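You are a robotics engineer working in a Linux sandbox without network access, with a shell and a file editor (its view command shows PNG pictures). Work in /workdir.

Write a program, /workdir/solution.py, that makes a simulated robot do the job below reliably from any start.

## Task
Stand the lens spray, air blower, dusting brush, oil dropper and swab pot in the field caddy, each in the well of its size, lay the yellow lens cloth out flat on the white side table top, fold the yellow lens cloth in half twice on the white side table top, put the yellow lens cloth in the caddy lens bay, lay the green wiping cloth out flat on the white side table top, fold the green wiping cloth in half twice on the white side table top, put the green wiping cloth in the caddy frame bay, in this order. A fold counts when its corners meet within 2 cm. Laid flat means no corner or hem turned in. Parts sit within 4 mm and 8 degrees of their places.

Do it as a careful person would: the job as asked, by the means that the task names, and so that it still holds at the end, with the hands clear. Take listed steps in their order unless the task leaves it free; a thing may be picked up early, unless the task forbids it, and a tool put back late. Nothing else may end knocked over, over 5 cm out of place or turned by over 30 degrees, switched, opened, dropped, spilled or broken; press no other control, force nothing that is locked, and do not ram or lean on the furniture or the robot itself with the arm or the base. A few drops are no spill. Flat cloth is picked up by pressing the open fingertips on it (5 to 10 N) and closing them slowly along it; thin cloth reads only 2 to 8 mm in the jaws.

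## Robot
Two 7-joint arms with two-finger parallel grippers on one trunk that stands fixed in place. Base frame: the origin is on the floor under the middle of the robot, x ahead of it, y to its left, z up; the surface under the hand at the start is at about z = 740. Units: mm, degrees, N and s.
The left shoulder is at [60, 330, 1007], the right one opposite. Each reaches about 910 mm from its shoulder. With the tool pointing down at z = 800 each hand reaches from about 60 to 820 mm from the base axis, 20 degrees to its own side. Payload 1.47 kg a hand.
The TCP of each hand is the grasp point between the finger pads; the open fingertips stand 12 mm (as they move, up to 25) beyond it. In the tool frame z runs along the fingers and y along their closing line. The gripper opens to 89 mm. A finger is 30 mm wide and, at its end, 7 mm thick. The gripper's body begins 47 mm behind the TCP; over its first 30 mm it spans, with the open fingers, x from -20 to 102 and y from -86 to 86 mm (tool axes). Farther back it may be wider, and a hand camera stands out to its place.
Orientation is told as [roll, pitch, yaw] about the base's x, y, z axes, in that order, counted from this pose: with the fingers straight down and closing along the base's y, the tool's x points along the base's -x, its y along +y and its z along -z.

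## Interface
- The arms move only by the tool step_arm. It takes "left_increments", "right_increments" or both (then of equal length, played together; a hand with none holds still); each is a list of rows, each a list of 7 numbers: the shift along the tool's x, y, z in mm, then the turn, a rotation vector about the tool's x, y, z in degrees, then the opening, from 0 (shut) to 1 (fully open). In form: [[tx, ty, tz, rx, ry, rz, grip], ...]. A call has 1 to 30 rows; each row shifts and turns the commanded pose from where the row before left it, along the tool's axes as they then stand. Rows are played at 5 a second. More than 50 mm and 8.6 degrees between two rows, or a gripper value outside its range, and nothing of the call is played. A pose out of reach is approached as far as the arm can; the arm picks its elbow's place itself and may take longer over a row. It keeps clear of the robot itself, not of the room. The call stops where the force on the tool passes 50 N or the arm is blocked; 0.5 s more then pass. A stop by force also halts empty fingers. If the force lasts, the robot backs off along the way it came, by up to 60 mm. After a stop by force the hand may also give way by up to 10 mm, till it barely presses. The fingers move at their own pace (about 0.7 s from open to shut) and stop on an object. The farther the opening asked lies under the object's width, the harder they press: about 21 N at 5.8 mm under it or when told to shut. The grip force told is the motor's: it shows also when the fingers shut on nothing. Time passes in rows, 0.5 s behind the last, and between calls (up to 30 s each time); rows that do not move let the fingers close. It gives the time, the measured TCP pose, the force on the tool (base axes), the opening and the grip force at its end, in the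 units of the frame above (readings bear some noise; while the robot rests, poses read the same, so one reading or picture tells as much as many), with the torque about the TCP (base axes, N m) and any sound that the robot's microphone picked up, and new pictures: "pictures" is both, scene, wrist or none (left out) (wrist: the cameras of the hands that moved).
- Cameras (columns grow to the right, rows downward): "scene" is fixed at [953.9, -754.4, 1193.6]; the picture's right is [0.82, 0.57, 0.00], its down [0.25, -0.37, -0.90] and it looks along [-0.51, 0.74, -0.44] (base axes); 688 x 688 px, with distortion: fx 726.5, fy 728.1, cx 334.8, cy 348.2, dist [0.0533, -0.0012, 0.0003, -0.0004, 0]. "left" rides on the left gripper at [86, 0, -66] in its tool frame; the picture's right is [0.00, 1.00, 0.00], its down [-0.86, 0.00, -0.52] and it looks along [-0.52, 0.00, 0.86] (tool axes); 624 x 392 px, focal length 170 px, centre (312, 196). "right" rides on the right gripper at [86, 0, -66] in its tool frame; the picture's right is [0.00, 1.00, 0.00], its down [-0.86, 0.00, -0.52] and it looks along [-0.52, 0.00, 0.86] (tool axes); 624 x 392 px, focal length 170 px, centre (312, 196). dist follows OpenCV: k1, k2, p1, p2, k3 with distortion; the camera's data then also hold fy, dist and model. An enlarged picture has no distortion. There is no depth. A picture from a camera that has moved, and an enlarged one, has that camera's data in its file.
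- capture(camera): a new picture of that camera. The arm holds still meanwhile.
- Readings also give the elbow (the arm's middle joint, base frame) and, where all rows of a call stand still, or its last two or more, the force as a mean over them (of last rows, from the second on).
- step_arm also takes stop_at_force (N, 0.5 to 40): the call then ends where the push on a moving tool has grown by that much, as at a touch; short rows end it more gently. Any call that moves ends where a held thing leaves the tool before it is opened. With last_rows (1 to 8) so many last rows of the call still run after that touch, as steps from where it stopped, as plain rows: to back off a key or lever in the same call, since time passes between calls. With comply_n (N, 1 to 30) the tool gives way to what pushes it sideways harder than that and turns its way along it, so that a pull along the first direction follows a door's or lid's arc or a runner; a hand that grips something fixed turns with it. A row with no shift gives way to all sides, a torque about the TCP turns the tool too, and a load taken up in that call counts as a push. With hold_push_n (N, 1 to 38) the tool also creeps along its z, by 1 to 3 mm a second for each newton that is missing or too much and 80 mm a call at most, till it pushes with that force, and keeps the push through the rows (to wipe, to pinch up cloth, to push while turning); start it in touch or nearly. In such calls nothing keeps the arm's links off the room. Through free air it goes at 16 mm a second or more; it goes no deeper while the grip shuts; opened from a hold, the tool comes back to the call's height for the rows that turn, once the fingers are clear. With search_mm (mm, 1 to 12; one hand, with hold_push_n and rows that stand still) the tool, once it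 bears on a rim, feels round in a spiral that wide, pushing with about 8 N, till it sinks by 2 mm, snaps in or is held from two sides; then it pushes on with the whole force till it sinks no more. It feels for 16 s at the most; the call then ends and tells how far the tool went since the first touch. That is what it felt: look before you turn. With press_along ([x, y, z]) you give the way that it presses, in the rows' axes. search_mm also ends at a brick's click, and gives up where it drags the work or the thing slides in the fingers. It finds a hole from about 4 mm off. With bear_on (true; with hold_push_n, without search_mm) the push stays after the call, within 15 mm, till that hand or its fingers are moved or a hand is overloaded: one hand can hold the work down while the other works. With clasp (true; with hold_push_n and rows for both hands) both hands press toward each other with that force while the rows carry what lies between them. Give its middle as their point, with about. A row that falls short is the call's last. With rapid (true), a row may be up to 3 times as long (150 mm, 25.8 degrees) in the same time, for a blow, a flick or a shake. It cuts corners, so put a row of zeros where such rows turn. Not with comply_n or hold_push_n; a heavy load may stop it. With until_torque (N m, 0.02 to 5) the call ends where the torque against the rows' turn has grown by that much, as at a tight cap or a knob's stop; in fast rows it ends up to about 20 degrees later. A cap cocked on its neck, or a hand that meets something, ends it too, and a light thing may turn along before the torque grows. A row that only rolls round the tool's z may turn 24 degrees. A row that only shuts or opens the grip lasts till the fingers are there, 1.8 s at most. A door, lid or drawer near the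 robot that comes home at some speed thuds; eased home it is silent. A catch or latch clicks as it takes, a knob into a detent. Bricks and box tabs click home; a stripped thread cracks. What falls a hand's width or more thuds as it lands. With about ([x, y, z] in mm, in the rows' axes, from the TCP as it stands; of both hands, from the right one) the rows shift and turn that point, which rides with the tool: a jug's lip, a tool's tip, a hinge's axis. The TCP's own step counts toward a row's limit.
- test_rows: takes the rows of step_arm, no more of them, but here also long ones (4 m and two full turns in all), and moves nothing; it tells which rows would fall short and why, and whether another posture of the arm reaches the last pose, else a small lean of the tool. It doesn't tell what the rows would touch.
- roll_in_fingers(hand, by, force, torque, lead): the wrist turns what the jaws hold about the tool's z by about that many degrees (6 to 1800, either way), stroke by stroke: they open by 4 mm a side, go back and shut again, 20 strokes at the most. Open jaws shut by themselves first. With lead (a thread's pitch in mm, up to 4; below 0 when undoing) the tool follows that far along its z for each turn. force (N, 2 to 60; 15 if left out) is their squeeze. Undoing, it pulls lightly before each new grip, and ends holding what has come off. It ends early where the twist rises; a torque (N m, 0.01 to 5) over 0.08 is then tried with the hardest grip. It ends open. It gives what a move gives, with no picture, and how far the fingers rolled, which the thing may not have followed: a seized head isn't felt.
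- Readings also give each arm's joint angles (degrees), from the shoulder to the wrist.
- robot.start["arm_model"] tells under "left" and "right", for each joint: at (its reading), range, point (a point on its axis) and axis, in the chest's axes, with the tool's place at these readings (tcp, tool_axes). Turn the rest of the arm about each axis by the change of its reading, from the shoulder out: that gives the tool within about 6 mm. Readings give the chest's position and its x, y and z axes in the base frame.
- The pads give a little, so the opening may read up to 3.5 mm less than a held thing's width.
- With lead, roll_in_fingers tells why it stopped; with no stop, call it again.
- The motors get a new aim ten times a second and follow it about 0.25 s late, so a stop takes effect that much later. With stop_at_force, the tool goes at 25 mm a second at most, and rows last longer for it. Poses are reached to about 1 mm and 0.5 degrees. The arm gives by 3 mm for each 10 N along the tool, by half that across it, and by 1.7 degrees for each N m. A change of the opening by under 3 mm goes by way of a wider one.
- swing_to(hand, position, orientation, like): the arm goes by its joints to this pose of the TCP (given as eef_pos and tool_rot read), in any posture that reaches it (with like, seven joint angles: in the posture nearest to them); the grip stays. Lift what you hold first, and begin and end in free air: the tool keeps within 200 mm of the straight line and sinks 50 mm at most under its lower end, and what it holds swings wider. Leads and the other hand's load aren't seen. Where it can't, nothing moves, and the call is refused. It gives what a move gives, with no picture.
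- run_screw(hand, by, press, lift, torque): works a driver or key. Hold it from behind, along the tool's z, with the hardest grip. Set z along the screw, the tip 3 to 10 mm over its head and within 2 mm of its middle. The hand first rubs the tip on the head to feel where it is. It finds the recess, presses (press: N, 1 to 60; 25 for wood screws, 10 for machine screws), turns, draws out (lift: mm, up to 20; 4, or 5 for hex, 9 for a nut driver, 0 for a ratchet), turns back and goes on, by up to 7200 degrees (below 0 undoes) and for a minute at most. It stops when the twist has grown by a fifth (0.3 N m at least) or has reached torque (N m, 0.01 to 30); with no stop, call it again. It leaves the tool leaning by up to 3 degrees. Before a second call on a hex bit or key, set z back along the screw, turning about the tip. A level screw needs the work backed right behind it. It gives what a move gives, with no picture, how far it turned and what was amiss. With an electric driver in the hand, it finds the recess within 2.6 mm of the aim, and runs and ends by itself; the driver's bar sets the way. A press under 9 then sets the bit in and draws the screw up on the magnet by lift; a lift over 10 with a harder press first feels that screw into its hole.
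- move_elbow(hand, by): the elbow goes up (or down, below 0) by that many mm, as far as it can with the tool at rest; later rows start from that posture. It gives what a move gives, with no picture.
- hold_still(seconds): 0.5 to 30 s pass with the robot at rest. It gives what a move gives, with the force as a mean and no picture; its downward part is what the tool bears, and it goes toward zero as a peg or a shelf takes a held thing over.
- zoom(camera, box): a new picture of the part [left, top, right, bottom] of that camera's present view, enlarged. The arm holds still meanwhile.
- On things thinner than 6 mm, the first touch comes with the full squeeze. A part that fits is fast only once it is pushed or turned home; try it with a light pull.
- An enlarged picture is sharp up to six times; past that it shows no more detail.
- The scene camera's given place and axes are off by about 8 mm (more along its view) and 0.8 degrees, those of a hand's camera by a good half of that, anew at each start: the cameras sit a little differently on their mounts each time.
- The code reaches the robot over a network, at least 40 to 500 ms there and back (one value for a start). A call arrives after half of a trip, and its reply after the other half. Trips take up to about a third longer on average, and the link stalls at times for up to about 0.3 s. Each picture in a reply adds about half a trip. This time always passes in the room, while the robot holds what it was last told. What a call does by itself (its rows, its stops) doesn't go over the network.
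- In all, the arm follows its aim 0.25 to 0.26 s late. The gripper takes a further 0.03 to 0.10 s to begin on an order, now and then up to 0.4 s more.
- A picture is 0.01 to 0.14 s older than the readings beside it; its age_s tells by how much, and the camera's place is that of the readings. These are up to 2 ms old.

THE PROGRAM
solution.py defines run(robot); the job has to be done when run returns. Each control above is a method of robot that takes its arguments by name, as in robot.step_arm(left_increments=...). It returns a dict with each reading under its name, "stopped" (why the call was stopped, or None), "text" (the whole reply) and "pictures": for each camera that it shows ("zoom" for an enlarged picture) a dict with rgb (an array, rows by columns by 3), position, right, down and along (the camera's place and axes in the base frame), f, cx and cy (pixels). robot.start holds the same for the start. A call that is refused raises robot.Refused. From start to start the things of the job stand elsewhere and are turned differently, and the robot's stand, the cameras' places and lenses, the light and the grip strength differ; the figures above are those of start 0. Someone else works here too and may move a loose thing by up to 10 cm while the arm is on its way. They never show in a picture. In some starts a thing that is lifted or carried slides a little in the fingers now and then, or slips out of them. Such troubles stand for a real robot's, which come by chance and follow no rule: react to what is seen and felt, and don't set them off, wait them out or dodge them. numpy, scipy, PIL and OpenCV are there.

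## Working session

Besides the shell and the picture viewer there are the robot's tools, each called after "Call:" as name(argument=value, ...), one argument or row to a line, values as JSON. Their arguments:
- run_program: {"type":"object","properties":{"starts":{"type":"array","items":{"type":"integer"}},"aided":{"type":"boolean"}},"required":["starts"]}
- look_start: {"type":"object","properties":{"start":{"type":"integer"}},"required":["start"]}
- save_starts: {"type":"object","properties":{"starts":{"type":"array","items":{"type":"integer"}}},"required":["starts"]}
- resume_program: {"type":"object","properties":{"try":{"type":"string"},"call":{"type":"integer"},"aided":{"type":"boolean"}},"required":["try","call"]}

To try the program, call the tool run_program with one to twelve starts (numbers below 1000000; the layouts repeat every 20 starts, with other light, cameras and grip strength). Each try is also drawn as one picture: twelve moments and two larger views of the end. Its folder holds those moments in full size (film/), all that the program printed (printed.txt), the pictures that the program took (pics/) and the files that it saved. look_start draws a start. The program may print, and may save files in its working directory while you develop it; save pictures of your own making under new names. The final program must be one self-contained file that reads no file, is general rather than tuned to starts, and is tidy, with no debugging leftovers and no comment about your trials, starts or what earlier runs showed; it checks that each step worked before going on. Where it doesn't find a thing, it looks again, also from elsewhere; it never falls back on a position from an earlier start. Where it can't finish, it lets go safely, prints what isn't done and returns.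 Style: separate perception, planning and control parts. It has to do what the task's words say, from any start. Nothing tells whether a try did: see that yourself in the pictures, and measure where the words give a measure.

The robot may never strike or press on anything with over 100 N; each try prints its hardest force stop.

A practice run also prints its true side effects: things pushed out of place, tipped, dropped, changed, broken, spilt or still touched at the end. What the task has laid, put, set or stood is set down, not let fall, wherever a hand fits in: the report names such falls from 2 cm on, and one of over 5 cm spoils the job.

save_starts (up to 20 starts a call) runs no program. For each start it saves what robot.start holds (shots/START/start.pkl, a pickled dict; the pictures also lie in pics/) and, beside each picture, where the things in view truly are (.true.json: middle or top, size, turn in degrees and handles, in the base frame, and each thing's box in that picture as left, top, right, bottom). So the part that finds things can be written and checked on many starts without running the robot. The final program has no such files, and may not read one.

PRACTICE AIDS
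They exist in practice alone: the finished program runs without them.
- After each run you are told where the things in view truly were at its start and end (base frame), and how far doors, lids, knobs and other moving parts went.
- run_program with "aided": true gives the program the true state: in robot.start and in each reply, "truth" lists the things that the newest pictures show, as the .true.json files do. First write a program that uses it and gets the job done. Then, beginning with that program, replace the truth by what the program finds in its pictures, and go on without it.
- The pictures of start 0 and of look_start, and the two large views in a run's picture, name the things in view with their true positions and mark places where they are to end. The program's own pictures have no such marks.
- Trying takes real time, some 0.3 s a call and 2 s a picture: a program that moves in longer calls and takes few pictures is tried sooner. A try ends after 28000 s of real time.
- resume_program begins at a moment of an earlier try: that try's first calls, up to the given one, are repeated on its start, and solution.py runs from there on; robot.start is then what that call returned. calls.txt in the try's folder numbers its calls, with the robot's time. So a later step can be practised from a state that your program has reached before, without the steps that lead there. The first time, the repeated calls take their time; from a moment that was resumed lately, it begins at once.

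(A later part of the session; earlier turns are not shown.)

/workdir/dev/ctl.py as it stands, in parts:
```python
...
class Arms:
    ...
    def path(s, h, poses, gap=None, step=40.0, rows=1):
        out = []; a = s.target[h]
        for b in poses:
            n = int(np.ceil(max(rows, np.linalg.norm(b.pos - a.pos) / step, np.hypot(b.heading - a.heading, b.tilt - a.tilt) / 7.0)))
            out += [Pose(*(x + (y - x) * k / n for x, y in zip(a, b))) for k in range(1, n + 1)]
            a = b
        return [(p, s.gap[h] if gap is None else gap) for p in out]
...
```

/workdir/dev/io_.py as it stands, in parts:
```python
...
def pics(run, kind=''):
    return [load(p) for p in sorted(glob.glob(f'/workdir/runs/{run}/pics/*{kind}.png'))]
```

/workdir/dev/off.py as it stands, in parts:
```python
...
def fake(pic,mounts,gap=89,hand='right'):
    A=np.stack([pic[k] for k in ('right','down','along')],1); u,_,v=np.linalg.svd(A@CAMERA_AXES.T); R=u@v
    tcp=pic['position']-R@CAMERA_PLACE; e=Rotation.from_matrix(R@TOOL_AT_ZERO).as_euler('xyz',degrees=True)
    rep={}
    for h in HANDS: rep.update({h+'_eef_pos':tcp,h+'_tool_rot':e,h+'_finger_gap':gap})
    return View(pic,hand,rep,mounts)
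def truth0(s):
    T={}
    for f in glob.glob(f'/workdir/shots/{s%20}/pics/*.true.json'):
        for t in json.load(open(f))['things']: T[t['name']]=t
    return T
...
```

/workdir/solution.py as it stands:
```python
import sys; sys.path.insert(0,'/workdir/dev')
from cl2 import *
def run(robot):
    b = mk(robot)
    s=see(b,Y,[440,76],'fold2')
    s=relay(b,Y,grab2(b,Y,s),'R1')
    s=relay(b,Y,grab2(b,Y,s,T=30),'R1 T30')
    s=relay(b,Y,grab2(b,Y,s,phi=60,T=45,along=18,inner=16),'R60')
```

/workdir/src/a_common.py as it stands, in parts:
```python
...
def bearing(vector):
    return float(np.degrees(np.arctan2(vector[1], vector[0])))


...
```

```bash
cd /workdir && cat dev/lib.py dev/cl1.py dev/cl2.py
```

```text
import glob, time
for _f in sorted(glob.glob('/workdir/src/*.py')):
    exec(compile(open(_f).read(), _f, 'exec'))
np.set_printoptions(suppress=True,precision=2,linewidth=160)
from lib import *
Y,G=CLOTHS
class Spy:
    """keeps the newest truth"""
    def __init__(s,robot): s.r=robot; s.start=robot.start; s.Refused=robot.Refused; s.T={}; s.note(robot.start); s.t0=time.time()
    def note(s,rep):
        for t in rep.get('truth',[]): s.T[t['name']]=t
        if 't' in rep: s.t=rep['t']
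        if rep.get('stopped'): print('   stop:',rep['stopped'][:120])
        for l in rep['text'].split('\n'):
            if not l.startswith(('left_','right_','chest','t:')) and 'joints allow' not in l and 'stopped in' not in l and 'times; it has' not in l and 'mean' not in l: print('   >',l[:200])
        return rep
    def __getattr__(s,n):
        return lambda **k: s.note(getattr(s.r,n)(**k))
def st(b,c,tag=''):
    t=b.robot.T[c.name]; print(tag,'t',b.robot.t,'real %d'%(time.time()-b.robot.t0),'open',t['lies_open'],'top',t['top_z'],[[int(v) for v in c] for c in t['own_corners']]); return t
def oc(b,c): return np.array(b.robot.T[c.name]['own_corners'])
def show(b,tag='',hands=HANDS):
    L=b.reply; print(tag,*[f"| {h[0]} {L[h+'_eef_pos']} F {L[h+'_force']} gap {L[h+'_finger_gap']} gf {L[h+'_gripper_force']}" for h in hands])
def zoom_at(b,p,half=200):
    c=b.scene; q=np.array(p)-c['position']; z=q@c['along']; u=c['cx']+c['f']*(q@c['right'])/z; v=c['cy']+c['f']*(q@c['down'])/z; w=half*c['f']/z
    w=min(w,343); u=np.clip(u,w,688-w); v=np.clip(v,w,688-w)
    return b.robot.zoom(camera='scene',box=[int(u-w),int(v-w),int(u+w),int(v+w)])
def mk(robot):
    r=Spy(robot); b=Arms(r); b.scene=robot.start.get('pictures',{}).get('scene') or r.capture(camera='scene')['pictures']['scene']; return b
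def near(h,xy,head,period=180):
    a=bearing(np.asarray(xy)[:2]-SHOULDER[h][:2]); return a+(head-a+period/2)%period-period/2
def overhead(b,h,xy,half=200,z=1030):
    head=bearing(np.asarray(xy)-SHOULDER[h][:2])*0
    p=pose_at(np.asarray(xy)-73*toward(head),z,head,10)
    b.go(h,raised(b.pose[h],max(b.pose[h].pos[2],860)),p,rest=1)
    return b.look(h,at_height(np.asarray(xy)+half*np.array([[1,1],[1,-1],[-1,1],[-1,-1]]),740))
def mask(v,c,xy,half=260):
    g=plane_grid(np.asarray(xy)-half,np.asarray(xy)+half,1.0,742); return v.sample(v.paint(c.colour),g)>.5,g
def inward(m,g,p,r=40):
    k=m&(length(g[...,:2]-p[:2])<r); return unit(g[k][:,:2].mean(0)-p[:2])
def pinch(b,grips,gap=24,push=7,n=5):
    hs=list(grips)
    b.follow({h:[raised(b.pose[h],max(b.pose[h].pos[2],840)),raised(p,840),raised(p,772)] for h,p in grips.items()},gap=gap)
    b.set_gaps(hs,gap,3,hold_push_n=push); show(b,'pressed',hs)
    b.play({h:[(b.pose[h],gap*max(0,1-(k+1)/n)) for k in range(n+2)] for h in hs},hold_push_n=push); show(b,'closed',hs)
def release(b,hs,gap=24):
    b.set_gaps(hs,gap,3); b.follow({h:[raised(b.pose[h],b.pose[h].pos[2]+60)] for h in hs},step=25)
def outline(m,g):
    cs,_=cv2.findContours(m.astype(np.uint8),cv2.RETR_EXTERNAL,cv2.CHAIN_APPROX_NONE); c=max(cs,key=cv2.contourArea)
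    poly=cv2.approxPolyDP(c,5,True)[:,0,::-1]+g[0,0,:2]; return poly
def pinch(b,grips,gap=34,push=7,n=7):
    hs=list(grips)
    b.follow({h:[raised(b.pose[h],max(b.pose[h].pos[2],840)),raised(p,840),raised(p,772)] for h,p in grips.items()},gap=gap)
    b.set_gaps(hs,gap,3,hold_push_n=push); show(b,'pressed',hs)
    b.play({h:[(b.pose[h],g) for g in [*np.linspace(gap,8,n)[1:],0,0,0]] for h in hs},hold_push_n=push); show(b,'closed',hs)
def lay_pair(b,pl,pr,ul,ur,body,mid_y,gap=34,inset=30,L=300,table_x=560):
    """pl,pr: corner for left/right hand; u: inward dirs; body: a point in the cloth"""
    P={'left':pl+inset*ul,'right':pr+inset*ur}; U={'left':ul,'right':ur}
    d=P['left']-P['right']; turn=wrap(90-bearing(d)); w=length(d); mid=(P['left']+P['right'])/2
    side=np.sign((turned(turn)@(body-mid))[0])
    H={h:near(h,P[h],bearing(U[h])+90+turn/2)-turn/2 for h in HANDS}
    print('pair',P,'turn',turn,'side',side,'w',w,H)
    pinch(b,{h:pose_at(P[h],0,H[h]) for h in HANDS},gap=gap)
    xe=table_x-(250 if side>0 else 250-L+50); x0=xe+side*(L+10)
    def at(c,z,t): return {h:pose_at(np.array(c)+turned(t)@(P[h]-mid),z,H[h]+t) for h in HANDS}
    keys=[at(mid+(body-mid)*.5,900,turn*.2),at(mid+(np.array([x0,mid_y])-mid)*.7,760+L,turn*.6),at([x0,mid_y],770+L,turn)]
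    b.follow({h:[k[h] for k in keys] for h in HANDS},eased=True); st(b,Y,'hang'); show(b,'hang'); zoom_at(b,[x0,mid_y,920],220)
    keys=[at([x0-side*10,mid_y],740+L,turn),at([xe,mid_y],772,turn)]
    b.follow({h:[k[h] for k in keys] for h in HANDS},eased=True); st(b,Y,'down'); zoom_at(b,[450,mid_y,780],220)
    release(b,HANDS,gap)
    b.go('right',raised(b.pose['right'],900),pose_at([400,-250],950,20,10))
    v=overhead(b,'left',[450,mid_y]); st(b,Y,'laid'); return v
from cl1 import *
import os
def variant(n):
    """a different number for each of several runs begun together"""
    for k in range(n):
        try: os.close(os.open(f'/tmp/variant_{k}',os.O_CREAT|os.O_EXCL)); return k
        except FileExistsError: pass
    return 0
class Shape:
    def __init__(s,v,c,xy,half=280,z=742):
        g=plane_grid(np.asarray(xy)-half,np.asarray(xy)+half,1.0,z); m=(v.sample(v.paint(c.colour),g)>.5).astype(np.uint8)
        cs,_=cv2.findContours(m,cv2.RETR_EXTERNAL,cv2.CHAIN_APPROX_NONE); c=max(cs,key=cv2.contourArea)
        m=np.zeros_like(m); cv2.drawContours(m,[c],0,1,-1)
        s.o=g[0,0,:2]; s.m=m>0; s.pts=g[s.m][:,:2]; s.mid=s.pts.mean(0); s.area=m.sum(); s.d=cv2.distanceTransform(m,cv2.DIST_L2,5)
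        s.rim=c[:,0,::-1]+s.o
        s.poly=cv2.approxPolyDP(c,4,True)[:,0,::-1]+s.o
        s.hull=cv2.approxPolyDP(cv2.convexHull(c),6,True)[:,0,::-1]+s.o
        r=cv2.minAreaRect(s.rim.astype(np.float32)); s.box=cv2.boxPoints(r).astype(float); s.size=np.array(r[1])
    def depth(s,p):
        p=np.asarray(p)-s.o; return ndimage.map_coordinates(s.d,np.moveaxis(p.reshape(-1,2),-1,0),order=1).reshape(p.shape[:-1])
    def spot(s,tip,ang,gap,margin=9):
        c=s.pts[length(s.pts-tip)<90]; u=toward(ang)*(gap/2+3.5)
        ok=(s.depth(c+u)>=margin)&(s.depth(c-u)>=margin); c=c[ok]; return c[np.argmin(length(c-tip))]
    def __repr__(s): return f'area {s.area} box {s.size.round()} hull {s.hull.astype(int).tolist()}'
def pinch2(b,grips,gap=26,push=7,n=5,drift=None):
    hs=list(grips)
    b.follow({h:[raised(b.pose[h],max(b.pose[h].pos[2],830)),raised(p,830),raised(p,p.pos[2] or 772)] for h,p in grips.items()},gap=gap)
    b.set_gaps(hs,gap,3,hold_push_n=push)
    gs=[*np.linspace(gap,8,n)[1:],0,0,0,0]
    b.play({h:[(b.pose[h]._replace(pos=b.pose[h].pos+(at_height(drift[h],0)*(gap-max(g,2))/2 if drift else 0)),g) for g in gs] for h in hs},hold_push_n=push); show(b,'closed',hs)
def release2(b,hs,gap=26,drift=None,up=50):
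    b.play({h:[(b.pose[h]._replace(pos=b.pose[h].pos-(at_height(drift[h],0)*g/2 if drift else 0)),g) for g in [gap/3,gap*2/3,gap,gap]] for h in hs})
    b.follow({h:[raised(b.pose[h],b.pose[h].pos[2]+up)] for h in hs},step=25)
def see(b,c,xy,tag=''):
    b.follow({'right':[raised(b.pose['right'],880),pose_at([400,-230],930,10,10)],'left':[raised(b.pose['left'],880),pose_at(np.array(xy)-[73,0],1030,0,10)]},rest=1)
    v=b.look('left',at_height(np.asarray(xy)+170*np.array([[1,1],[1,-1],[-1,1],[-1,-1]]),740)); st(b,c,tag); s=Shape(v,c,xy); print('  ',s); return s
def lay2(b,c,s,A,B,mid_y,x_near,x_far,L,gap=26,margin=9,zoom=True):
    """A for left, B for right"""
    ang=bearing(A-B); P={'left':s.spot(A,ang,gap,margin),'right':s.spot(B,ang,gap,margin)}
    turn=wrap(90-ang); mid=(P['left']+P['right'])/2; side=np.sign((turned(turn)@(s.mid-mid))[0])
    H=ang-90; drift={'left':-toward(ang),'right':toward(ang)}
    print('pair',P,'turn',turn,'side',side)
    pinch2(b,{h:pose_at(P[h],0,wrap(H)) for h in HANDS},gap=gap,drift=drift)
    P={h:b.pose[h].pos[:2] for h in HANDS}
    xe=x_near if side>0 else x_far; x0=xe+side*(L-10)
    def at(c,z,t): return {h:pose_at(np.array(c)+turned(t)@(P[h]-mid),z,wrap(H)+t) for h in HANDS}
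    keys=[at(mid+(s.mid-mid)*.5,880,turn*.2),at(mid+(np.array([x0,mid_y])-mid)*.7,760+L,turn*.7),at([x0,mid_y],775+L,turn)]
    b.follow({h:[k[h] for k in keys] for h in HANDS},eased=True); st(b,c,'hang'); show(b,'hang')
    if zoom: zoom_at(b,[x0,mid_y,880],200)
    keys=[at([x0-side*15,mid_y],745+L,turn),at([xe,mid_y],772,turn)]
    b.follow({h:[k[h] for k in keys] for h in HANDS},eased=True)
    if zoom: zoom_at(b,[450,mid_y,780],200)
    release2(b,HANDS,gap,{'left':np.array([0,-1.]),'right':np.array([0,1.])})

def reach(h,p):
    z=tool_axes(p.heading,p.tilt)[:,2]; v=p.pos-247*z-SHOULDER[h]; a=v@z
    return 640-np.hypot(a,length(v-a*z)-76)
def lay3(b,c,s,A,B,mid_y,x_near,x_far,gap=26,margin=9,zoom=True,width=None,L=240):
    """A for left, B for right; stretches"""
    ang=bearing(A-B); P={'left':s.spot(A,ang,gap,margin),'right':s.spot(B,ang,gap,margin)}
    H=wrap(ang-90); drift={'left':-toward(ang),'right':toward(ang)}
    pinch2(b,{h:pose_at(P[h],0,H) for h in HANDS},gap=gap,drift=drift)
    P={h:b.pose[h].pos[:2] for h in HANDS}
    turn=wrap(90-bearing(P['left']-P['right'])); mid=(P['left']+P['right'])/2; side=np.sign((turned(turn)@(s.mid-mid))[0])
    print('pair',P,'turn',turn,'side',side,'w',length(P['left']-P['right']))
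    xe=x_near if side>0 else x_far; x0=xe+side*(L+55); w=length(P['left']-P['right'])
    def at(c,z,t,w,tilt=0): return {h:pose_at(np.array(c)+turned(t)@unit(P[h]-mid)*w/2,z,H+t,tilt) for h in HANDS}
    T=25 if side>0 else 0
    keys=[at(mid+(s.mid-mid)*.5,880,turn*.2,w),at(mid+(np.array([x0,mid_y])-mid)*.7,780+L,turn*.7,w,T/2),at([x0,mid_y],800+L,turn,w,T)]
    b.follow({h:[k[h] for k in keys] for h in HANDS},eased=True,rest=2); st(b,c,'hang'); show(b,'hang')
    k=at([x0,mid_y],800+L,turn,330,T)
    b.follow({h:[k[h]] for h in HANDS},step=3,stop_at_force=2.0); show(b,'taut'); w=length(b.position('left')-b.position('right')); print('w',w)
    b.robot.hold_still(seconds=.5); st(b,c,'taut')
    if zoom: zoom_at(b,[x0,mid_y,900],200)
    w-=6
    keys=[at([x0-side*10,mid_y],755+L,turn,w,T),at([xe+side*50,mid_y],785,turn,w),at([xe,mid_y],770,turn,w)]
    b.follow({h:[k[h] for k in keys] for h in HANDS},eased=True); show(b,'down')
    if zoom: zoom_at(b,[450,mid_y,780],200)
    release2(b,HANDS,gap,{'left':np.array([0,-1.]),'right':np.array([0,1.])})
def true_pairs(b,c,s):
    C=oc(b,c)[:,:2]; V=s.poly; hit={}
    for i,p in enumerate(C):
        d=length(V-p); j=d.argmin()
        if d[j]<16: hit[i]=V[j]
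    return hit,[(hit[i],hit[(i+1)%4]) for i in range(4) if i in hit and (i+1)%4 in hit]
def assign(A,B):
    opts=[]
    for l,r in ((A,B),(B,A)):
        m=min(reach('left',pose_at(l,772,0)),reach('right',pose_at(r,772,0)),30); t=abs(wrap(90-bearing(l-r)))
        opts.append((m-t,l,r))
    return max(opts,key=lambda o:o[0])[1:]

def arc(h0,p0,p1,H,top,t0=0,t1=0,zend=772,n=12):
    out=[]
    for s in np.linspace(0,1,n+1)[1:]:
        f=(1-np.cos(np.pi*s))/2*.5+s*.5
        z=767+(zend-767)*s+top*np.sin(np.pi*s)
        out.append(pose_at(p0+(p1-p0)*f,z,H,t0+(t1-t0)*s))
    return out
def fold1(b,c,s,short=30,tilt=0,top=85,gap=26,margin=9,zend=774):
    C=s.box[np.argsort(s.box[:,0])]; nearc=C[:2][np.argsort(-C[:2,1])]; far=C[2:][np.argsort(-C[2:,1])]
    ang=bearing(far[0]-far[1]); H=wrap(ang-90); drift={'left':-toward(ang),'right':toward(ang)}
    P={h:s.spot(far[i],ang,gap,margin) for i,h in enumerate(HANDS)}
    pinch2(b,{h:pose_at(P[h],0,H) for h in HANDS},gap=gap,drift=drift)
    span=length(far.mean(0)-nearc.mean(0)); u=toward(H)
    b.follow({h:arc(h,b.pose[h].pos[:2],b.pose[h].pos[:2]-u*(span-margin-short),H,top,0,tilt,zend) for h in HANDS},rest=1); show(b,'over'); st(b,c,'over')
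    zoom_at(b,[*nearc[1]+[50,40],770],110)
    release2(b,HANDS,gap,drift); zoom_at(b,[*nearc[1]+[50,40],770],110)
    if tilt: b.follow({h:[pose_at(b.pose[h].pos,860,H,0)] for h in HANDS})
def fold2(b,c,s,short=30,tilt=0,top=85,gap=30,margin=12,across=False,zend=778,h='left',push=7):
    C=s.box[np.argsort(s.box[:,1])]; e0=C[2:].mean(0); e1=C[:2].mean(0); u=unit(e0-e1); H=bearing(u)
    ang=H if across else H+90
    P=e0-u*(margin+(gap/2+3.5 if across else 0)); Hh=near(h,P,ang-90) if across else H
    pinch2(b,{h:pose_at(P,0,Hh)},gap=gap,push=push)
    b.follow({h:arc(h,P,e1+u*short,Hh,top,0,tilt,zend)},rest=1); show(b,'over',[h]); st(b,c,'over')
    zoom_at(b,[*e1+[0,50],770],110)
    release2(b,[h],gap); zoom_at(b,[*e1+[0,50],770],110)
    if tilt: b.go(h,pose_at(b.pose[h].pos,860,Hh,0))

def spread(b,c):
    C=oc(b,c)[:,:2]; return [int(length(C[i]-C[j])) for i,j in itertools.combinations(range(4),2)]
def drape1(b,c,s,gap=34,inset=14,xe=500,drag=50,zend=770):
    C=s.box[np.argsort(s.box[:,1])]; l=C[2:].mean(0); r=C[:2].mean(0); u=unit(l-r); H=bearing(u)
    P={'left':l-u*inset,'right':r+u*inset}; HH={'left':H,'right':H}
    pinch2(b,{h:pose_at(P[h],0,HH[h]) for h in HANDS},gap=gap)
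    f=toward(H-90); d1=xe-(l+r)[0]/2; d0=d1-110-drag
    def at(d,z): return {h:pose_at(P[h]+f*d,z,HH[h]) for h in HANDS}
    keys=[at(0,850),at(d0*.5,900),at(d0,900)]
    b.follow({h:[k[h] for k in keys] for h in HANDS},eased=True,step=30,rest=2); st(b,c,'hang'); show(b); zoom_at(b,[*(l+r)/2+f*d0,820],170)
    keys=[at(d0+20,868),at(d1-40,785),at(d1,zend)]
    b.follow({h:[k[h] for k in keys] for h in HANDS},eased=True,step=30); zoom_at(b,[*(l+r)/2+f*(d1-50),770],170)
    release2(b,HANDS,20)
def drape2(b,c,s,gap=40,inset=16,tilt=45,push=8,way=-1,h='right',drag=50):
    C=s.box[np.argsort(s.box[:,0])]; e=C[2:].mean(0); u=unit(e-C[:2].mean(0)); H=bearing(u); P=e-u*inset
    if h=='right': b.go('left',pose_at([400,330],1000,0,10))
    pinch2(b,{h:pose_at(P,0,H)},gap=gap,push=push)
    f=toward(H+90)*way; Q=P-u*40
    b.go(h,pose_at(P-u*10,850,H,tilt*.3),pose_at(Q-f*60,950,H,tilt),pose_at(Q-f*(80+drag),950,H,tilt),eased=True,step=30,rest=2); st(b,c,'hang'); show(b,'',[h]); zoom_at(b,[*Q-f*(80+drag),850],130)
    b.go(h,pose_at(Q-f*(60+drag),900,H,tilt),pose_at(Q+f*40,790,H,tilt),pose_at(Q+f*80,774,H,tilt),eased=True,step=30); zoom_at(b,[*Q+f*20,770],130)
    release2(b,[h],20); zoom_at(b,[*Q+f*20,770],130)

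def drape2(b,c,s,gap=40,inset=16,tilt=45,push=8,h='right',end=(520,76),H2=90,way=0):
    C=s.box[np.argsort(s.box[:,0])]; e=C[2:].mean(0); u=unit(e-C[:2].mean(0)); H=bearing(u); P=e-u*inset
    if h=='right': b.go('left',pose_at([400,330],1000,0,10))
    pinch2(b,{h:pose_at(P,0,H)},gap=gap,push=push)
    f=toward(way); E=np.array(end,float)
    b.go(h,pose_at(P-u*10,850,H,tilt*.3),pose_at(P-u*40,940,H+(H2-H)*.3,tilt*.8),pose_at(E-f*225,935,H2,tilt),eased=True,step=40,rest=1); st(b,c,'hang'); show(b,'',[h])
    b.go(h,pose_at(E-f*200,918,H2,tilt),pose_at(E-f*150,897,H2,tilt),pose_at(E-f*30,785,H2,tilt),pose_at(E,774,H2,tilt),eased=True,step=35)
    release2(b,[h],20); zoom_at(b,[*E-f*60,770],130)
def apex(b,c,s):
    m=oc(b,c)[:,:2].mean(0); i=np.argmax(length(s.box-m)); a=s.hull[np.argmin(length(s.hull-s.box[i]))]; return a,unit(s.box[(i+2)%4]-s.box[i])

def carry(b,c,s,B,gap=46,inner=30,push=3,tilt=0,h='right',H2=-137,endf=62,pat=False):
    a,u=apex(b,c,s); H=H2+wrap(bearing(-u)+47); P=a+u*(inner-gap/2); print(a,u,H,P)
    b.follow({h:[raised(b.pose[h],900),pose_at(P,850,H,tilt),pose_at(P,774,H,tilt)],'left':[pose_at([400,330],1000,0,10)]*3},gap=gap)
    b.set_gaps([h],gap,3,hold_push_n=push); show(b,'on',[h]); zoom_at(b,[*P,770],90)
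    p=b.pose[h]; b.play({h:[(p._replace(pos=p.pos+at_height(u,0)*(gap-max(g,4))/2),g) for g in [*np.linspace(gap,8,6)[1:],0,0,0,0]]}); show(b,'closed',[h]); zoom_at(b,[*P,770],90)
    f=toward(-47); E=B+f*endf; P=b.pose[h].pos[:2]
    b.go(h,pose_at(P+u*40,850,H,tilt),pose_at(P+u*100,945,H,tilt),pose_at(E-f*225,945,H2,tilt),eased=True,rest=1); st(b,c,'hang a'); zoom_at(b,[*E-f*190,850],150); show(b,'',[h])
    b.go(h,pose_at(E-f*200,925,H2,tilt),pose_at(E-f*150,903,H2,tilt),pose_at(E-f*20,790,H2,tilt),pose_at(E,778,H2,tilt),eased=True,step=30); zoom_at(b,[*B,770],130)
    release2(b,[h],16); zoom_at(b,[*B,770],130); st(b,c,'bay'); print(spread(b,c))
    if pat:
        b.go(h,pose_at(E-f*5,830,H2),gap=0); b.go(h,pose_at(E+f*8,770,H2),stop_at_force=5); show(b,'pat',[h]); b.robot.hold_still(seconds=1); b.go(h,raised(b.pose[h],860)); zoom_at(b,[*B,770],130); st(b,c,'pat')
    b.go(h,pose_at(B-73*toward(H2),960,H2,10)); b.look(h,at_height([B-100,B+100],744))

def offs(b,c,f,tag):
    C=oc(b,c); n=np.array([-f[1],f[0]]); m=C.mean(0)
    d=max(length(C[i]-C[j]) for i,j in itertools.combinations(range(4),2))
    print(tag,'3d %.0f'%d,'xy',max(spread(b,c)),'f',((C[:,:2]-m[:2])@f).round(),'n',((C[:,:2]-m[:2])@n).round(),'z',C[:,2]-740,'top',b.robot.T[c.name]['top_z'],'len %.0f'%((b.position('right')[:2]-m[:2])@f))
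def grab_apex(b,c,s,gap=46,inner=30,H0=-90,h='right',z=770):
    a,u=apex(b,c,s); H=near(h,a,bearing(u)+90); H=H0+(H-H0+90)%180-90; P=a+u*(inner-gap/2)
    b.follow({h:[raised(b.pose[h],900),pose_at(P,850,H),pose_at(P,z,H)],'left':[pose_at([400,380],1000,0,10)]*3},gap=gap,rest=1)
    p=b.pose[h]; b.play({h:[(p._replace(pos=p.pos+at_height(u,0)*(gap-max(g,4))/2),g) for g in [*np.linspace(gap,8,6)[1:],0,0,0,0]]}); show(b,'closed',[h])
    P=b.pose[h].pos[:2]; b.go(h,pose_at(P+u*40,850,H),pose_at(P+u*100,945,H),eased=True)

def grab2(b,c,s,phi=45,gap=40,inner=20,along=16,h='right',z=769,pin=1.,T=None,t0=0,pic=True):
    a,u=apex(b,c,s); w=turned(-phi)@u; e=turned(90)@w; H=bearing(-e); P=a+w*(inner-gap/2)+e*along; T=phi if T is None else T
    b.follow({h:[raised(b.pose[h],900),pose_at(P,850,H,t0),pose_at(P,z,H,t0)],'left':[pose_at([400,380],1000,0,10)]*3},gap=gap,rest=1)
    if pic: zoom_at(b,[*P,770],90)
    p=b.pose[h]; b.play({h:[(p._replace(pos=p.pos+pin*at_height(w,0)*(gap-max(g,4))/2),g) for g in [*np.linspace(gap,8,6)[1:],0,0,0,0]]}); show(b,'closed',[h])
    P=b.pose[h].pos[:2]; b.go(h,pose_at(P+u*40,850,H+(90-H)*.3,T*.6),pose_at(P+u*100,945,H+(90-H)*.7,T),eased=True); return T
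def relay(b,c,T,name,h='right',step=40):
    f=np.array([1.,0]); E=np.array([530,70.]); path=[(200,920),(150,899),(20,786),(0,774)]
    b.go(h,pose_at(E-f*215,940,90,T),eased=True,rest=1); offs(b,c,f,'  hang'); zoom_at(b,[*E-f*215,850],130)
    b.go(h,*[pose_at(E-f*d,z,90,T) for d,z in path],eased=True,step=step); release2(b,[h],16); offs(b,c,f,name)
    zoom_at(b,[*E-f*60,770],120)
    b.follow({'right':[raised(b.pose['right'],860),pose_at([400,-200],900,60,10)],'left':[pose_at([367,76],1030,0,10)]*2},rest=1)
    return Shape(b.look('left',at_height([[300,-70],[580,220]],740)),c,[440,76])
```

```bash
cd /workdir && cat dev/items0.py dev/ctl.py dev/off.py dev/t_things.py dev/t_held.py dev/io_.py dev/show.py dev/sheet.py; ls runs; ls shots/0 shots/0/pics; cat shots/0/pics/*scene*.true.json | head -80
```

```text
from base import *
WELL={'lens spray':(128.3,0),'air blower':(192,43),'dusting brush':(128.3,60),'oil dropper':(128.3,-60),'swab pot':(192,-43)}
GR={'lens spray':(62,8,32),'air blower':(62,8,44),'dusting brush':(59,14,29),'oil dropper':(58,3,16),'swab pot':(75,5,50)}
def exact(b,h,p,R,tag=''):
    b.go(h,p,R)
    for k in range(3):
        q,Q=b.pose(h); e=q-p
        print('   ',tag,'err',e.round(1),round(np.linalg.norm(Rot.from_matrix(Q.T@R).as_rotvec(degrees=True)),1))
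        if np.linalg.norm(e[:2])<.35: break
        b.go(h,p,R,n=2)
def place_all(b,T,azs={}):
    h='right'; cad=np.array(T['field caddy']['centre'])
    p,R=b.pose(h)
    b.go(h,[p[0],p[1],980],ori(100,15)); b.go(h,[p[0],p[1],960],ori(40,30))
    for n in WELL:
        c=np.array(T[n]['centre'][:2]); hh,ah,d=GR[n]
        az=azs.get(n,np.degrees(np.arctan2(c[1]+330,c[0]-60))); u=np.array([np.cos(np.radians(az)),np.sin(np.radians(az))])
        R=ori(az,30); g=np.r_[c-ah*u,740+hh]
        b.go(h,[g[0],g[1],930],R,(d+20)/89)
        exact(b,h,g,R,'pick')
        b.go(h,g,R,0,n=4); b.show(h,n+' grasp')
        b.go(h,[g[0],g[1],940],R,pictures='wrist'); b.show(h,'lift')
        w=cad[:2]+WELL[n]; az=-3 if n=='air blower' else 10; u=np.array([np.cos(np.radians(az)),np.sin(np.radians(az))])
        R=ori(az,30); g=np.r_[w-ah*u,744+hh]
        b.go(h,[g[0],g[1],930],R)
        exact(b,h,g+[0,0,31],R,'well')
        b.go(h,g+[0,0,-3],R,step=5,stop_at_force=5); b.show(h,'down'); dz=b.pose(h)[0][2]-g[2]; print('   dz',dz)
        if dz>8:
            b.play(right=[[0,0,0,0,0,0,0]]*3,hold_push_n=8,search_mm=5,press_along=list(map(float,R.T@[0,0,-1]))); b.show(h,'search'); print([l for l in b.last['text'].split('\n') if not l.startswith(('left_','right_','chest'))])
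        p,_=b.pose(h)
        b.go(h,p,R,(d+8)/89,n=3); b.go(h,[p[0],p[1],930],R,pictures='wrist')
        print(n,truth(b.last,n))
import numpy as np, cv2, time
from scipy.spatial.transform import Rotation as Rot
from collections import namedtuple
SHOULDER = {"left": np.array([60.0, 330.0, 1007.0]), "right": np.array([60.0, -330.0, 1007.0])}
OPEN = 89.0
Pose = namedtuple("Pose", "pos heading tilt")
def wrap(a): return (a + 180.0) % 360.0 - 180.0
def unit(a): return np.array([np.cos(np.radians(a)), np.sin(np.radians(a))])
def bearing(v): return float(np.degrees(np.arctan2(v[1], v[0])))
def P(xy, z, heading, tilt=0.0): return Pose(np.array([xy[0], xy[1], z], float), float(heading), float(tilt))
def tool_axes(heading, tilt):
    return Rot.from_euler("ZY", [heading, -tilt], degrees=True).as_matrix() @ np.diag([1.0, -1.0, -1.0])
def arm_bearing(hand, xy): return bearing(np.asarray(xy)[:2] - SHOULDER[hand][:2])
class Arms:
    def __init__(s, robot):
        s.robot = robot; s.last = robot.start; s.aim = {}; s.gap = {}; s.target = {}
        for h in SHOULDER:
            s.aim[h] = s.measured(h); s.gap[h] = OPEN if s.last[h + "_finger_gap"] > 80 else 0.0 if s.last[h + "_gripper_force"] > 8 else s.last[h + "_finger_gap"]
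            pos, R = s.aim[h]
            head = bearing(np.cross([0, 0, 1], R[:, 1])) ; 
            tilt = np.degrees(np.arctan2(R[2, 0], -R[2, 2]))
            j7 = s.last[h + "_joint angles"][6] * (1 if h == "left" else -1)
            ref = arm_bearing(h, pos) + j7
            s.target[h] = Pose(pos, ref + wrap(head - ref), tilt)
    def measured(s, h):
        R = Rot.from_euler("xyz", s.last[h + "_tool_rot"], degrees=True).as_matrix() @ np.diag([-1.0, 1.0, -1.0])
        return np.array(s.last[h + "_eef_pos"], float), R
    def pos(s, h): return np.array(s.last[h + "_eef_pos"], float)
    def sync(s, h, gain):
        (p, R), (q, Q) = s.aim[h], s.measured(h)
        rv = Rot.from_matrix(R.T @ Q).as_rotvec()
        if np.linalg.norm(q - p) > 5 or np.linalg.norm(rv) > 0.04: gain = 1.0
        s.aim[h] = p + gain * (q - p), R @ Rot.from_rotvec(gain * rv).as_matrix()
        if gain == 1.0: s.target[h] = s.target[h]._replace(pos=q)
    def swing(s, h, pose):
        az = arm_bearing(h, pose.pos); sg = -1 if h == "left" else 1
        like = [sg * az, 0, 0, 105, 0, 75, sg * (az - pose.heading)]
        R = tool_axes(pose.heading, pose.tilt)
        s.last = s.robot.swing_to(hand=h, position=pose.pos.tolist(), like=like,
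            orientation=Rot.from_matrix(R @ np.diag([-1.0, 1.0, -1.0])).as_euler("xyz", degrees=True).tolist())
        s.target[h] = pose; s.aim[h] = pose.pos, R; s.sync(h, 0.3)
    def play(s, tracks, **kw):
        """tracks: hand -> list of (Pose, gap), one for each row"""
        n = max(len(t) for t in tracks.values())
        for i in range(0, n, 30):
            args = {}
            for h, t in tracks.items():
                p, R = s.aim[h]; rows = []
                for k in range(i, min(n, i + 30)):
                    pose, gap = t[min(k, len(t) - 1)]
                    Q = tool_axes(pose.heading, pose.tilt)
                    rows.append([*(R.T @ (pose.pos - p)).tolist(), *Rot.from_matrix(R.T @ Q).as_rotvec(degrees=True).tolist(), float(gap / OPEN)])
                    p, R = pose.pos, Q
                s.aim[h] = p, R; s.target[h] = pose; s.gap[h] = gap
                args[h + "_increments"] = rows
            s.last = s.robot.step_arm(**args, **kw)
            hard = bool(s.last["stopped"]) or "hold_push_n" in kw
            if hard or i + 30 >= n:
                for h in tracks: s.sync(h, 1.0 if hard else 0.3)
            if s.last["stopped"]: print('  stopped:', s.last["stopped"][:110]); return False
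            if "out of reach" in s.last["text"]: print('  REACH', [l for l in s.last["text"].split('\n') if 'out of reach' in l])
        return True
    def path(s, h, poses, gap=None, step=40.0, rows=1):
        out = []; a = s.target[h]
        for b in poses:
            n = int(np.ceil(max(rows, np.linalg.norm(b.pos - a.pos) / step, np.hypot(b.heading - a.heading, b.tilt - a.tilt) / 7.0)))
            out += [Pose(*(x + (y - x) * k / n for x, y in zip(a, b))) for k in range(1, n + 1)]
            a = b
        return [(p, s.gap[h] if gap is None else gap) for p in out]
    def go(s, h, *poses, gap=None, step=40.0, rows=1, **kw):
        return s.play({h: s.path(h, poses, gap, step, rows)}, **kw)
    def both(s, L, R, step=40.0, gap=None, **kw):
        tr = {"left": [], "right": []}; a = dict(s.target)
        for l, r in zip(L, R):
            b = {"left": l, "right": r}
            n = int(np.ceil(max(max(1, np.linalg.norm(b[h].pos - a[h].pos) / step, np.hypot(b[h].heading - a[h].heading, b[h].tilt - a[h].tilt) / 7.0) for h in b)))
            for h in b: tr[h] += [(Pose(*(x + (y - x) * k / n for x, y in zip(a[h], b[h]))), s.gap[h] if gap is None else gap) for k in range(1, n + 1)]
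            a = b
        return s.play(tr, **kw)
    def show(s, h, tag=''):
        L = s.last
        print(tag, h, 't', L['t'], L[h+'_eef_pos'], 'F', L[h+'_force'], 'gap', L[h+'_finger_gap'], 'gf', L[h+'_gripper_force'], 'elb', [int(v) for v in L[h+'_elbow']])
from lib import *
from io_ import load,pics
import pickle,json
def fake(pic,mounts,gap=89,hand='right'):
    A=np.stack([pic[k] for k in ('right','down','along')],1); u,_,v=np.linalg.svd(A@CAMERA_AXES.T); R=u@v
    tcp=pic['position']-R@CAMERA_PLACE; e=Rotation.from_matrix(R@TOOL_AT_ZERO).as_euler('xyz',degrees=True)
    rep={}
    for h in HANDS: rep.update({h+'_eef_pos':tcp,h+'_tool_rot':e,h+'_finger_gap':gap})
    return View(pic,hand,rep,mounts)
def truth0(s):
    T={}
    for f in glob.glob(f'/workdir/shots/{s%20}/pics/*.true.json'):
        for t in json.load(open(f))['things']: T[t['name']]=t
    return T
def overlay(v,pts,path=None,sc=2,col=(0,255,0),im=None):
    if im is None: im=cv2.resize(v.rgb,None,fx=sc,fy=sc,interpolation=cv2.INTER_CUBIC)
    for p in v.project(pts): cv2.circle(im,tuple(int(x) for x in np.clip(np.round((p+.5)*sc-.5),-9999,9999)),1,col,-1)
    if path: cv2.imwrite(path,im[...,::-1])
    return im
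from off import *
for s in (0,1,4):
    M={h:np.zeros(6) for h in HANDS}; T=truth0(s)
    V=[fake(p,M) for p in pics(f'003_start{s}','right')]; Z=[fake(p,M) for p in pics(f'003_start{s}','zoom')]
    M.update(calibrate_mounts(V)); W=V[:6]
    t=time.time(); tb=find_table(W); print('table',tb.origin,tb.angle,T['white side table top']['top'],round(time.time()-t,1))
    t=time.time(); c=find_caddy(W); print('caddy',c.origin,c.angle,T['field caddy']['centre'],round(time.time()-t,1))
    for vs in (W[2:5],[V[7]],[Z[0]],[V[8]],[V[9]]):
        t=time.time(); c2,q=fit_caddy(vs,c,8); print('  fit',c2.to_base([128,0]),round(c2.angle,2),round(q,2),round(time.time()-t,1))
    for tool in TOOLS:
        t=time.time(); st=find_standing(W,tool,tb); tr=np.array(T[tool.name]['centre'][:2])
        o=[]
        for v in V[10:13]:
            a,q=fit_standing([v],tool,standing(tr+[3,-4]),12); o.append(((a.foot[:2]-tr).round(1).tolist(),round(q,2),round(paint_match([v],tool,a.foot[None,None]).item(),2)))
        print(tool.name,None if st is None else (st.foot[:2]-tr,round(fit_standing(W,tool,st,.5)[1],2),round(paint_match(W,tool,st.foot[None,None]).item(),2)),round(time.time()-t,1),o)
from off import *
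M={h:np.zeros(6) for h in HANDS}; P=pics('004_start5','right'); gaps=[89,32,40,43,52,25,37,16,24,48,58]
V=[fake(p,M,g) for p,g in zip(P,gaps)]; M.update(calibrate_mounts(V)); print(M)
ims=[]
for tool,v in zip(TOOLS,V[1::2]):
    tcp,R,g=v.grippers[0]; ahead=unit(R[:,0]*[1,1,0]); s0=Stance(tcp+tool.hold[1]*ahead-tool.hold[0]*UP,UP)
    t=time.time(); s,q=fit_held(v,tool,s0,ahead,tcp+12*R[:,2]); print(tool.name,(s.foot-s0.foot)@ahead,(s.foot-s0.foot)[2],np.degrees(s.axis@ahead),q,time.time()-t)
    im=overlay(v,tool_edges(tool,s,v.place)[0],sc=4); ims.append(im[600:1250,1050:1450])
cv2.imwrite('/workdir/viz/s0.png',np.hstack(ims)[...,::-1])
import json, glob, numpy as np
from PIL import Image
def load(path):
    d = json.load(open(path.replace('.png', '.json')))
    d = {k: (np.array(v) if isinstance(v, list) else v) for k, v in d.items()}
    d['rgb'] = np.array(Image.open(path).convert('RGB')); d['path'] = path
    return d
def pics(run, kind=''):
    return [load(p) for p in sorted(glob.glob(f'/workdir/runs/{run}/pics/*{kind}.png'))]
import sys,glob; sys.path.insert(0,'/workdir/dev')
from sheet import sheet
import os
run=sys.argv[1]; cols=int(sys.argv[2]) if len(sys.argv)>2 else 4; sc=float(sys.argv[3]) if len(sys.argv)>3 else .6
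run=glob.glob(f'/workdir/runs/{run}*')[0]
f=sorted(glob.glob(f'{run}/pics/*.png'))
if len(sys.argv)>4: f=eval('f['+sys.argv[4]+']')
sheet(f,'/workdir/viz/s0.png',cols,sc,labels=[os.path.basename(x)[:-4] for x in f]); print(len(f))
import sys, numpy as np
from PIL import Image, ImageDraw
def sheet(paths, out, cols, scale=1.0, labels=None):
    ims=[Image.open(p).convert('RGB') if isinstance(p,str) else Image.fromarray(p) for p in paths]
    ims=[i.resize((int(i.width*scale),int(i.height*scale)),Image.LANCZOS) for i in ims]
    w=max(i.width for i in ims);h=max(i.height for i in ims)
    rows=(len(ims)+cols-1)//cols
    S=Image.new('RGB',(w*cols,h*rows))
    d=ImageDraw.Draw(S)
    for k,i in enumerate(ims):
        S.paste(i,((k%cols)*w,(k//cols)*h))
        d.text(((k%cols)*w+3,(k//cols)*h+3),str(labels[k] if labels else k),fill=(255,0,255))
    S.save(out)
002_start0
003_start0
003_start1
003_start4
004_start5
005_start5
006_start5
007_start5
008_start5
009_start5
010_start5
011_start5
012_start5
013_start5
014_start5
015_start5
016_start5
017_start5
018_start5
shots/0:
pics
start.pkl

shots/0/pics:
000_left.json
000_left.png
000_left.true.json
000_right.json
000_right.png
000_right.true.json
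000_scene.json
000_scene.png
000_scene.true.json
{"time_s": 0.0, "things": [{"name": "dusting brush", "centre": [456.0, 71.0, 785.0], "size": [29.0, 29.0, 90.0], "yaw": 96.0, "tilt": 0, "foot_top_z": [740.0, 830.0], "box": [371, 275, 391, 338]}, {"name": "lens spray", "centre": [407.0, -5.0, 790.0], "size": [32.0, 32.0, 99.0], "yaw": -105.0, "tilt": 0, "foot_top_z": [740.0, 839.0], "box": [310, 278, 332, 350]}, {"name": "oil dropper", "centre": [397.0, 150.0, 772.0], "size": [16.0, 16.0, 64.0], "yaw": -116.0, "tilt": 0, "foot_top_z": [740.0, 804.0], "box": [368, 270, 376, 310]}, {"name": "air blower", "centre": [592.0, 2.0, 799.0], "size": [44.0, 44.0, 118.0], "yaw": -49.0, "tilt": 0, "foot_top_z": [740.0, 858.0], "box": [425, 294, 461, 387]}, {"name": "swab pot", "centre": [536.0, 107.0, 780.0], "size": [50.0, 50.0, 80.0], "yaw": -38.0, "tilt": 0, "foot_top_z": [740.0, 820.0], "box": [423, 282, 461, 342]}, {"name": "yellow lens cloth", "centre": [467.0, 313.0, 755.0], "corners": [[547.0, 216.0, 741.0], [472.0, 410.0, 759.0], [390.0, 346.0, 741.0], [504.0, 198.0, 745.0]], "top_z": 782.0, "own_corners": [[390.0, 346.0, 741.0], [441.0, 320.0, 741.0], [547.0, 216.0, 741.0], [405.0, 313.0, 760.0]], "lies_open": 0.27, "box": [428, 257, 494, 317]}, {"name": "white side table top", "top": [610.0, 98.0, 740.0], "size": [763.0, 570.0], "yaw": -90.0}, {"name": "caddy lens bay", "top": [444.0, -177.0, 744.0], "size": [176.0, 162.0], "yaw": -90.0}, {"name": "green wiping cloth", "centre": [615.0, 322.0, 757.0], "corners": [[672.0, 262.0, 750.0], [614.0, 385.0, 746.0], [521.0, 347.0, 741.0], [609.0, 238.0, 763.0]], "top_z": 789.0, "own_corners": [[648.0, 371.0, 741.0], [671.0, 303.0, 742.0], [655.0, 305.0, 780.0], [521.0, 347.0, 741.0]], "lies_open": 0.26, "box": [495, 269, 591, 322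]}, {"name": "caddy frame bay", "top": [609.0, -177.0, 744.0], "size": [176.0, 162.0], "yaw": -90.0}, {"name": "field caddy", "centre": [588.0, -177.0, 757.0], "size": [182.0, 456.0, 34.0], "yaw": -90.0, "tilt": 0, "foot_top_z": [740.0, 774.0], "box": [154, 336, 601, 578]}, {"name": "stub aerial", "centre": [545.0, -349.0, 795.0], "size": [13.0, 13.0, 50.0], "yaw": -90.0, "tilt": 0, "foot_top_z": [770.0, 820.0], "box": [216, 438, 233, 488]}, {"name": "green key cap", "centre": [383.0, -365.0, 775.0], "size": [15.0, 15.0, 11.0], "yaw": -90.0, "tilt": 0, "foot_top_z": [770.0, 781.0], "box": [91, 425, 107, 442]}, {"name": "stub aerial", "centre": [545.0, -393.0, 795.0], "size": [13.0, 13.0, 50.0], "yaw": -90.0, "tilt": 0, "foot_top_z": [770.0, 820.0], "box": [182, 460, 199, 513]}, {"name": "round cell", "centre": [433.0, -415.0, 781.0], "size": [65.0, 18.0, 18.0], "yaw": -90.0, "tilt": 0, "foot_top_z": [772.0, 790.0], "box": [55, 444, 123, 494]}, {"name": "round cell", "centre": [485.0, -415.0, 781.0], "size": [65.0, 18.0, 18.0], "yaw": -90.0, "tilt": 0, "foot_top_z": [772.0, 790.0], "box": [93, 462, 161, 514]}]}
```

View /workdir/start0/pics/000_scene.png

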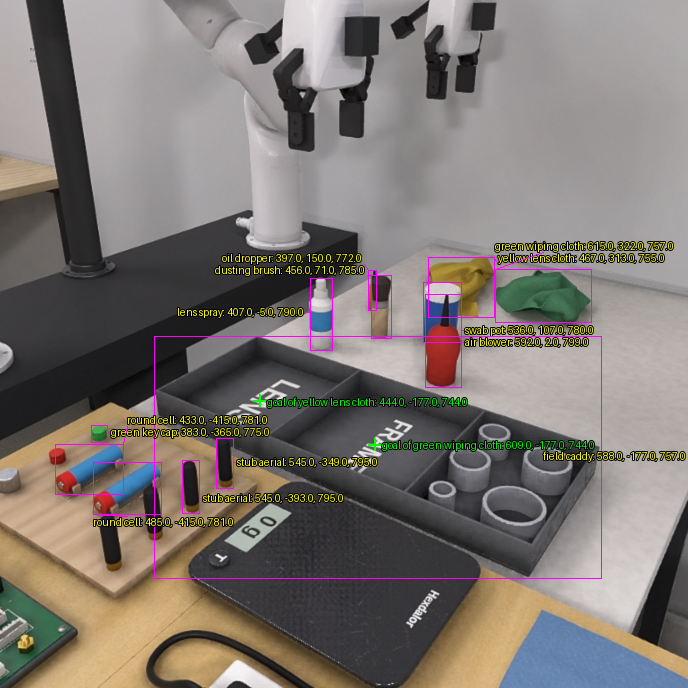

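```bash
cd /workdir && ls runs/003_start0 runs/004_start5; cat runs/003_start0/solution.py 2>/dev/null | head -60; head -30 runs/003_start0/calls.txt | cut -c1-200; python3 - <<'E'
import sys; sys.path.insert(0,'dev')
from off import *
for p in pics('003_start0','right'):
    v=fake(p,{h:np.zeros(6) for h in HANDS}); tcp,R,g=v.grippers[0]
    print(p['path'][-14:],tcp.round(),round(bearing(R[:,1])+90),round(np.degrees(np.arctan2(R[2,0],-R[2,2]))))
for s in range(20):
    T=truth0(s); tb=np.array(T['white side table top']['top'][:2])
    print(s,tb,[ (t.name[:5],(np.array(T[t.name]['centre'][:2])).astype(int).tolist()) for t in TOOLS if t.name in T], T['field caddy']['yaw'])
E
```

```text
runs/003_start0:
calls.txt
film
film.png
pics
printed.txt
solution.py

runs/004_start5:
calls.txt
film
film.png
pics
printed.txt
solution.py
import sys; sys.path.insert(0,'/workdir/dev')
from base import *
def run(robot):
    b = Bot(robot); t0=time.time()
    tb = np.array(truth(robot.start,'white side table top')['top'])
    def look(h,p,R):
        b.go(h,p,R); b.show(h,'arrive')
        b.last=robot.hold_still(seconds=0.5); b.show(h,'  rest')
        robot.capture(camera=h)
    o=tb*[1,1,0]
    look('right',o+[-150,-200,960],ori(180))
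    b.play(right=[[0,0,0,0,0,0,1]]*2); b.show('right','zero rows')
    look('right',o+[-150,-200,960],ori(95))
    look('right',o+[-150,-200,960],ori(10))
    look('right',o+[-100,-250,930],ori(10,30))
    look('right',o+[-150,-300,930],ori(-80,0))
    look('right',o+[-150,-300,930],ori(-60,30))
    look('right',o+[100,-275,900],ori(10,30))
    robot.zoom(camera='right',box=[212,70,412,230])
    look('right',o+[140,-275,860],ori(10,30))
    robot.zoom(camera='right',box=[192,70,432,230])
    look('right',o+[140,-320,860],ori(40,35))
    look('right',o+[-50,-50,940],ori(40,30))
    look('right',o+[-100,-50,940],ori(90,30))
    look('right',o+[-100,-50,940],ori(0,30))
    print(b.last['text'])
    print(robot.test_rows(right_increments=[[300,0,200,0,0,0,1]])['text'])
    print(robot.test_rows(right_increments=[[30,0,20,0,0,0,1]]))
    sc=robot.capture(camera='scene')
    print(time.time()-t0)
1 1.2 s step_arm
2 2.2 s hold_still
3 2.3 s capture
4 3.3 s step_arm
5 6.1 s step_arm
6 7.2 s hold_still
7 7.2 s capture
8 10.0 s step_arm
9 11.1 s hold_still
10 11.2 s capture
11 12.6 s step_arm
12 13.6 s hold_still
13 13.7 s capture
14 16.7 s step_arm
15 17.8 s hold_still
16 17.9 s capture
17 19.5 s step_arm
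18 20.5 s hold_still
19 20.6 s capture
20 23.2 s step_arm
21 24.2 s hold_still
22 24.3 s capture
23 24.4 s zoom
24 25.6 s step_arm
25 26.6 s hold_still
26 26.7 s capture
27 26.8 s zoom
28 28.4 s step_arm
29 29.4 s hold_still
30 29.5 s capture
/000_right.png [ 458.  -62. 1046.] 180 0
/003_right.png [ 459. -101.  961.] 180 0
/008_right.png [ 459. -102.  960.] 95 0
/011_right.png [ 460. -102.  961.] 10 0
/015_right.png [ 509. -152.  930.] 10 30
/019_right.png [ 459. -202.  930.] -80 0
/022_right.png [ 460. -202.  932.] -60 30
/026_right.png [ 710. -177.  900.] 10 30
/030_right.png [ 749. -177.  860.] 10 30
/035_right.png [ 751. -222.  862.] 40 35
/039_right.png [559.  47. 939.] 40 30
/042_right.png [510.  50. 942.] 90 30
/046_right.png [511.  49. 941.] 0 30
0 [610.  98.] [('lens ', [407, -5]), ('air b', [592, 2]), ('dusti', [456, 71]), ('oil d', [397, 150]), ('swab ', [536, 107])] -90.0
1 [660.  98.] [('lens ', [601, 62]), ('air b', [456, 20]), ('dusti', [451, 97]), ('oil d', [577, 140]), ('swab ', [531, 72])] -90.0
2 [660.  98.] [('lens ', [575, -49]), ('air b', [649, 73]), ('dusti', [517, 192]), ('oil d', [390, 39]), ('swab ', [495, 6])] -90.0
3 [660.  98.] [('lens ', [643, 110]), ('air b', [688, -30]), ('dusti', [638, 56]), ('oil d', [620, -11]), ('swab ', [533, 149])] -90.0
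4 [560. 198.] [('lens ', [291, 83]), ('air b', [426, 86]), ('dusti', [413, 228]), ('oil d', [365, 228]), ('swab ', [584, 158])] -90.0
5 [560.  98.] [('lens ', [452, 12]), ('air b', [540, 40]), ('dusti', [407, 149]), ('oil d', [306, -47]), ('swab ', [361, 44])] -90.0
6 [560. 148.] [('lens ', [373, 95]), ('air b', [540, 118]), ('dusti', [458, 131]), ('oil d', [407, 168]), ('swab ', [463, 38])] -90.0
7 [610.  99.] [('lens ', [365, 235]), ('air b', [455, -1]), ('dusti', [555, 134]), ('oil d', [402, 67]), ('swab ', [581, -31])] -90.0
8 [510.  99.] [('lens ', [399, 25]), ('air b', [466, -20]), ('dusti', [279, -21]), ('oil d', [564, 3]), ('swab ', [322, 143])] -90.0
9 [560.  98.] [('lens ', [427, 4]), ('air b', [348, 9]), ('dusti', [457, 141]), ('oil d', [349, 75]), ('swab ', [599, 4])] -90.0
10 [510. 148.] [('lens ', [321, 61]), ('air b', [485, 40]), ('dusti', [457, 147]), ('oil d', [476, 104]), ('swab ', [536, 178])] -90.0
11 [560.  98.] [('lens ', [318, 3]), ('air b', [405, 59]), ('dusti', [529, -36]), ('oil d', [349, 77]), ('swab ', [626, 116])] -90.0
12 [560.  98.] [('lens ', [570, 47]), ('air b', [384, -5]), ('dusti', [408, 126]), ('oil d', [364, 80]), ('swab ', [551, 190])] -90.0
13 [560. 148.] [('lens ', [535, 258]), ('air b', [389, 33]), ('dusti', [289, 144]), ('oil d', [529, 30]), ('swab ', [367, 131])] -90.0
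14 [610. 148.] [('lens ', [608, 50]), ('air b', [550, 159]), ('dusti', [413, 277]), ('oil d', [474, 15]), ('swab ', [492, 81])] -90.0
15 [510. 148.] [('lens ', [406, 125]), ('air b', [231, 172]), ('dusti', [611, 57]), ('oil d', [377, 57]), ('swab ', [484, 82])] -90.0
16 [610. 148.] [('lens ', [530, 166]), ('air b', [489, 44]), ('dusti', [603, 123]), ('oil d', [424, 46]), ('swab ', [393, 107])] -90.0
17 [560.  98.] [('lens ', [332, 68]), ('air b', [472, 95]), ('dusti', [391, -10]), ('oil d', [339, 236]), ('swab ', [595, 44])] -90.0
18 [610.  99.] [('lens ', [527, 29]), ('air b', [424, 153]), ('dusti', [655, 70]), ('oil d', [368, 113]), ('swab ', [423, 33])] -90.0
19 [560.  99.] [('lens ', [497, 109]), ('air b', [445, -36]), ('dusti', [365, 9]), ('oil d', [421, 169]), ('swab ', [569, 25])] -90.0
```

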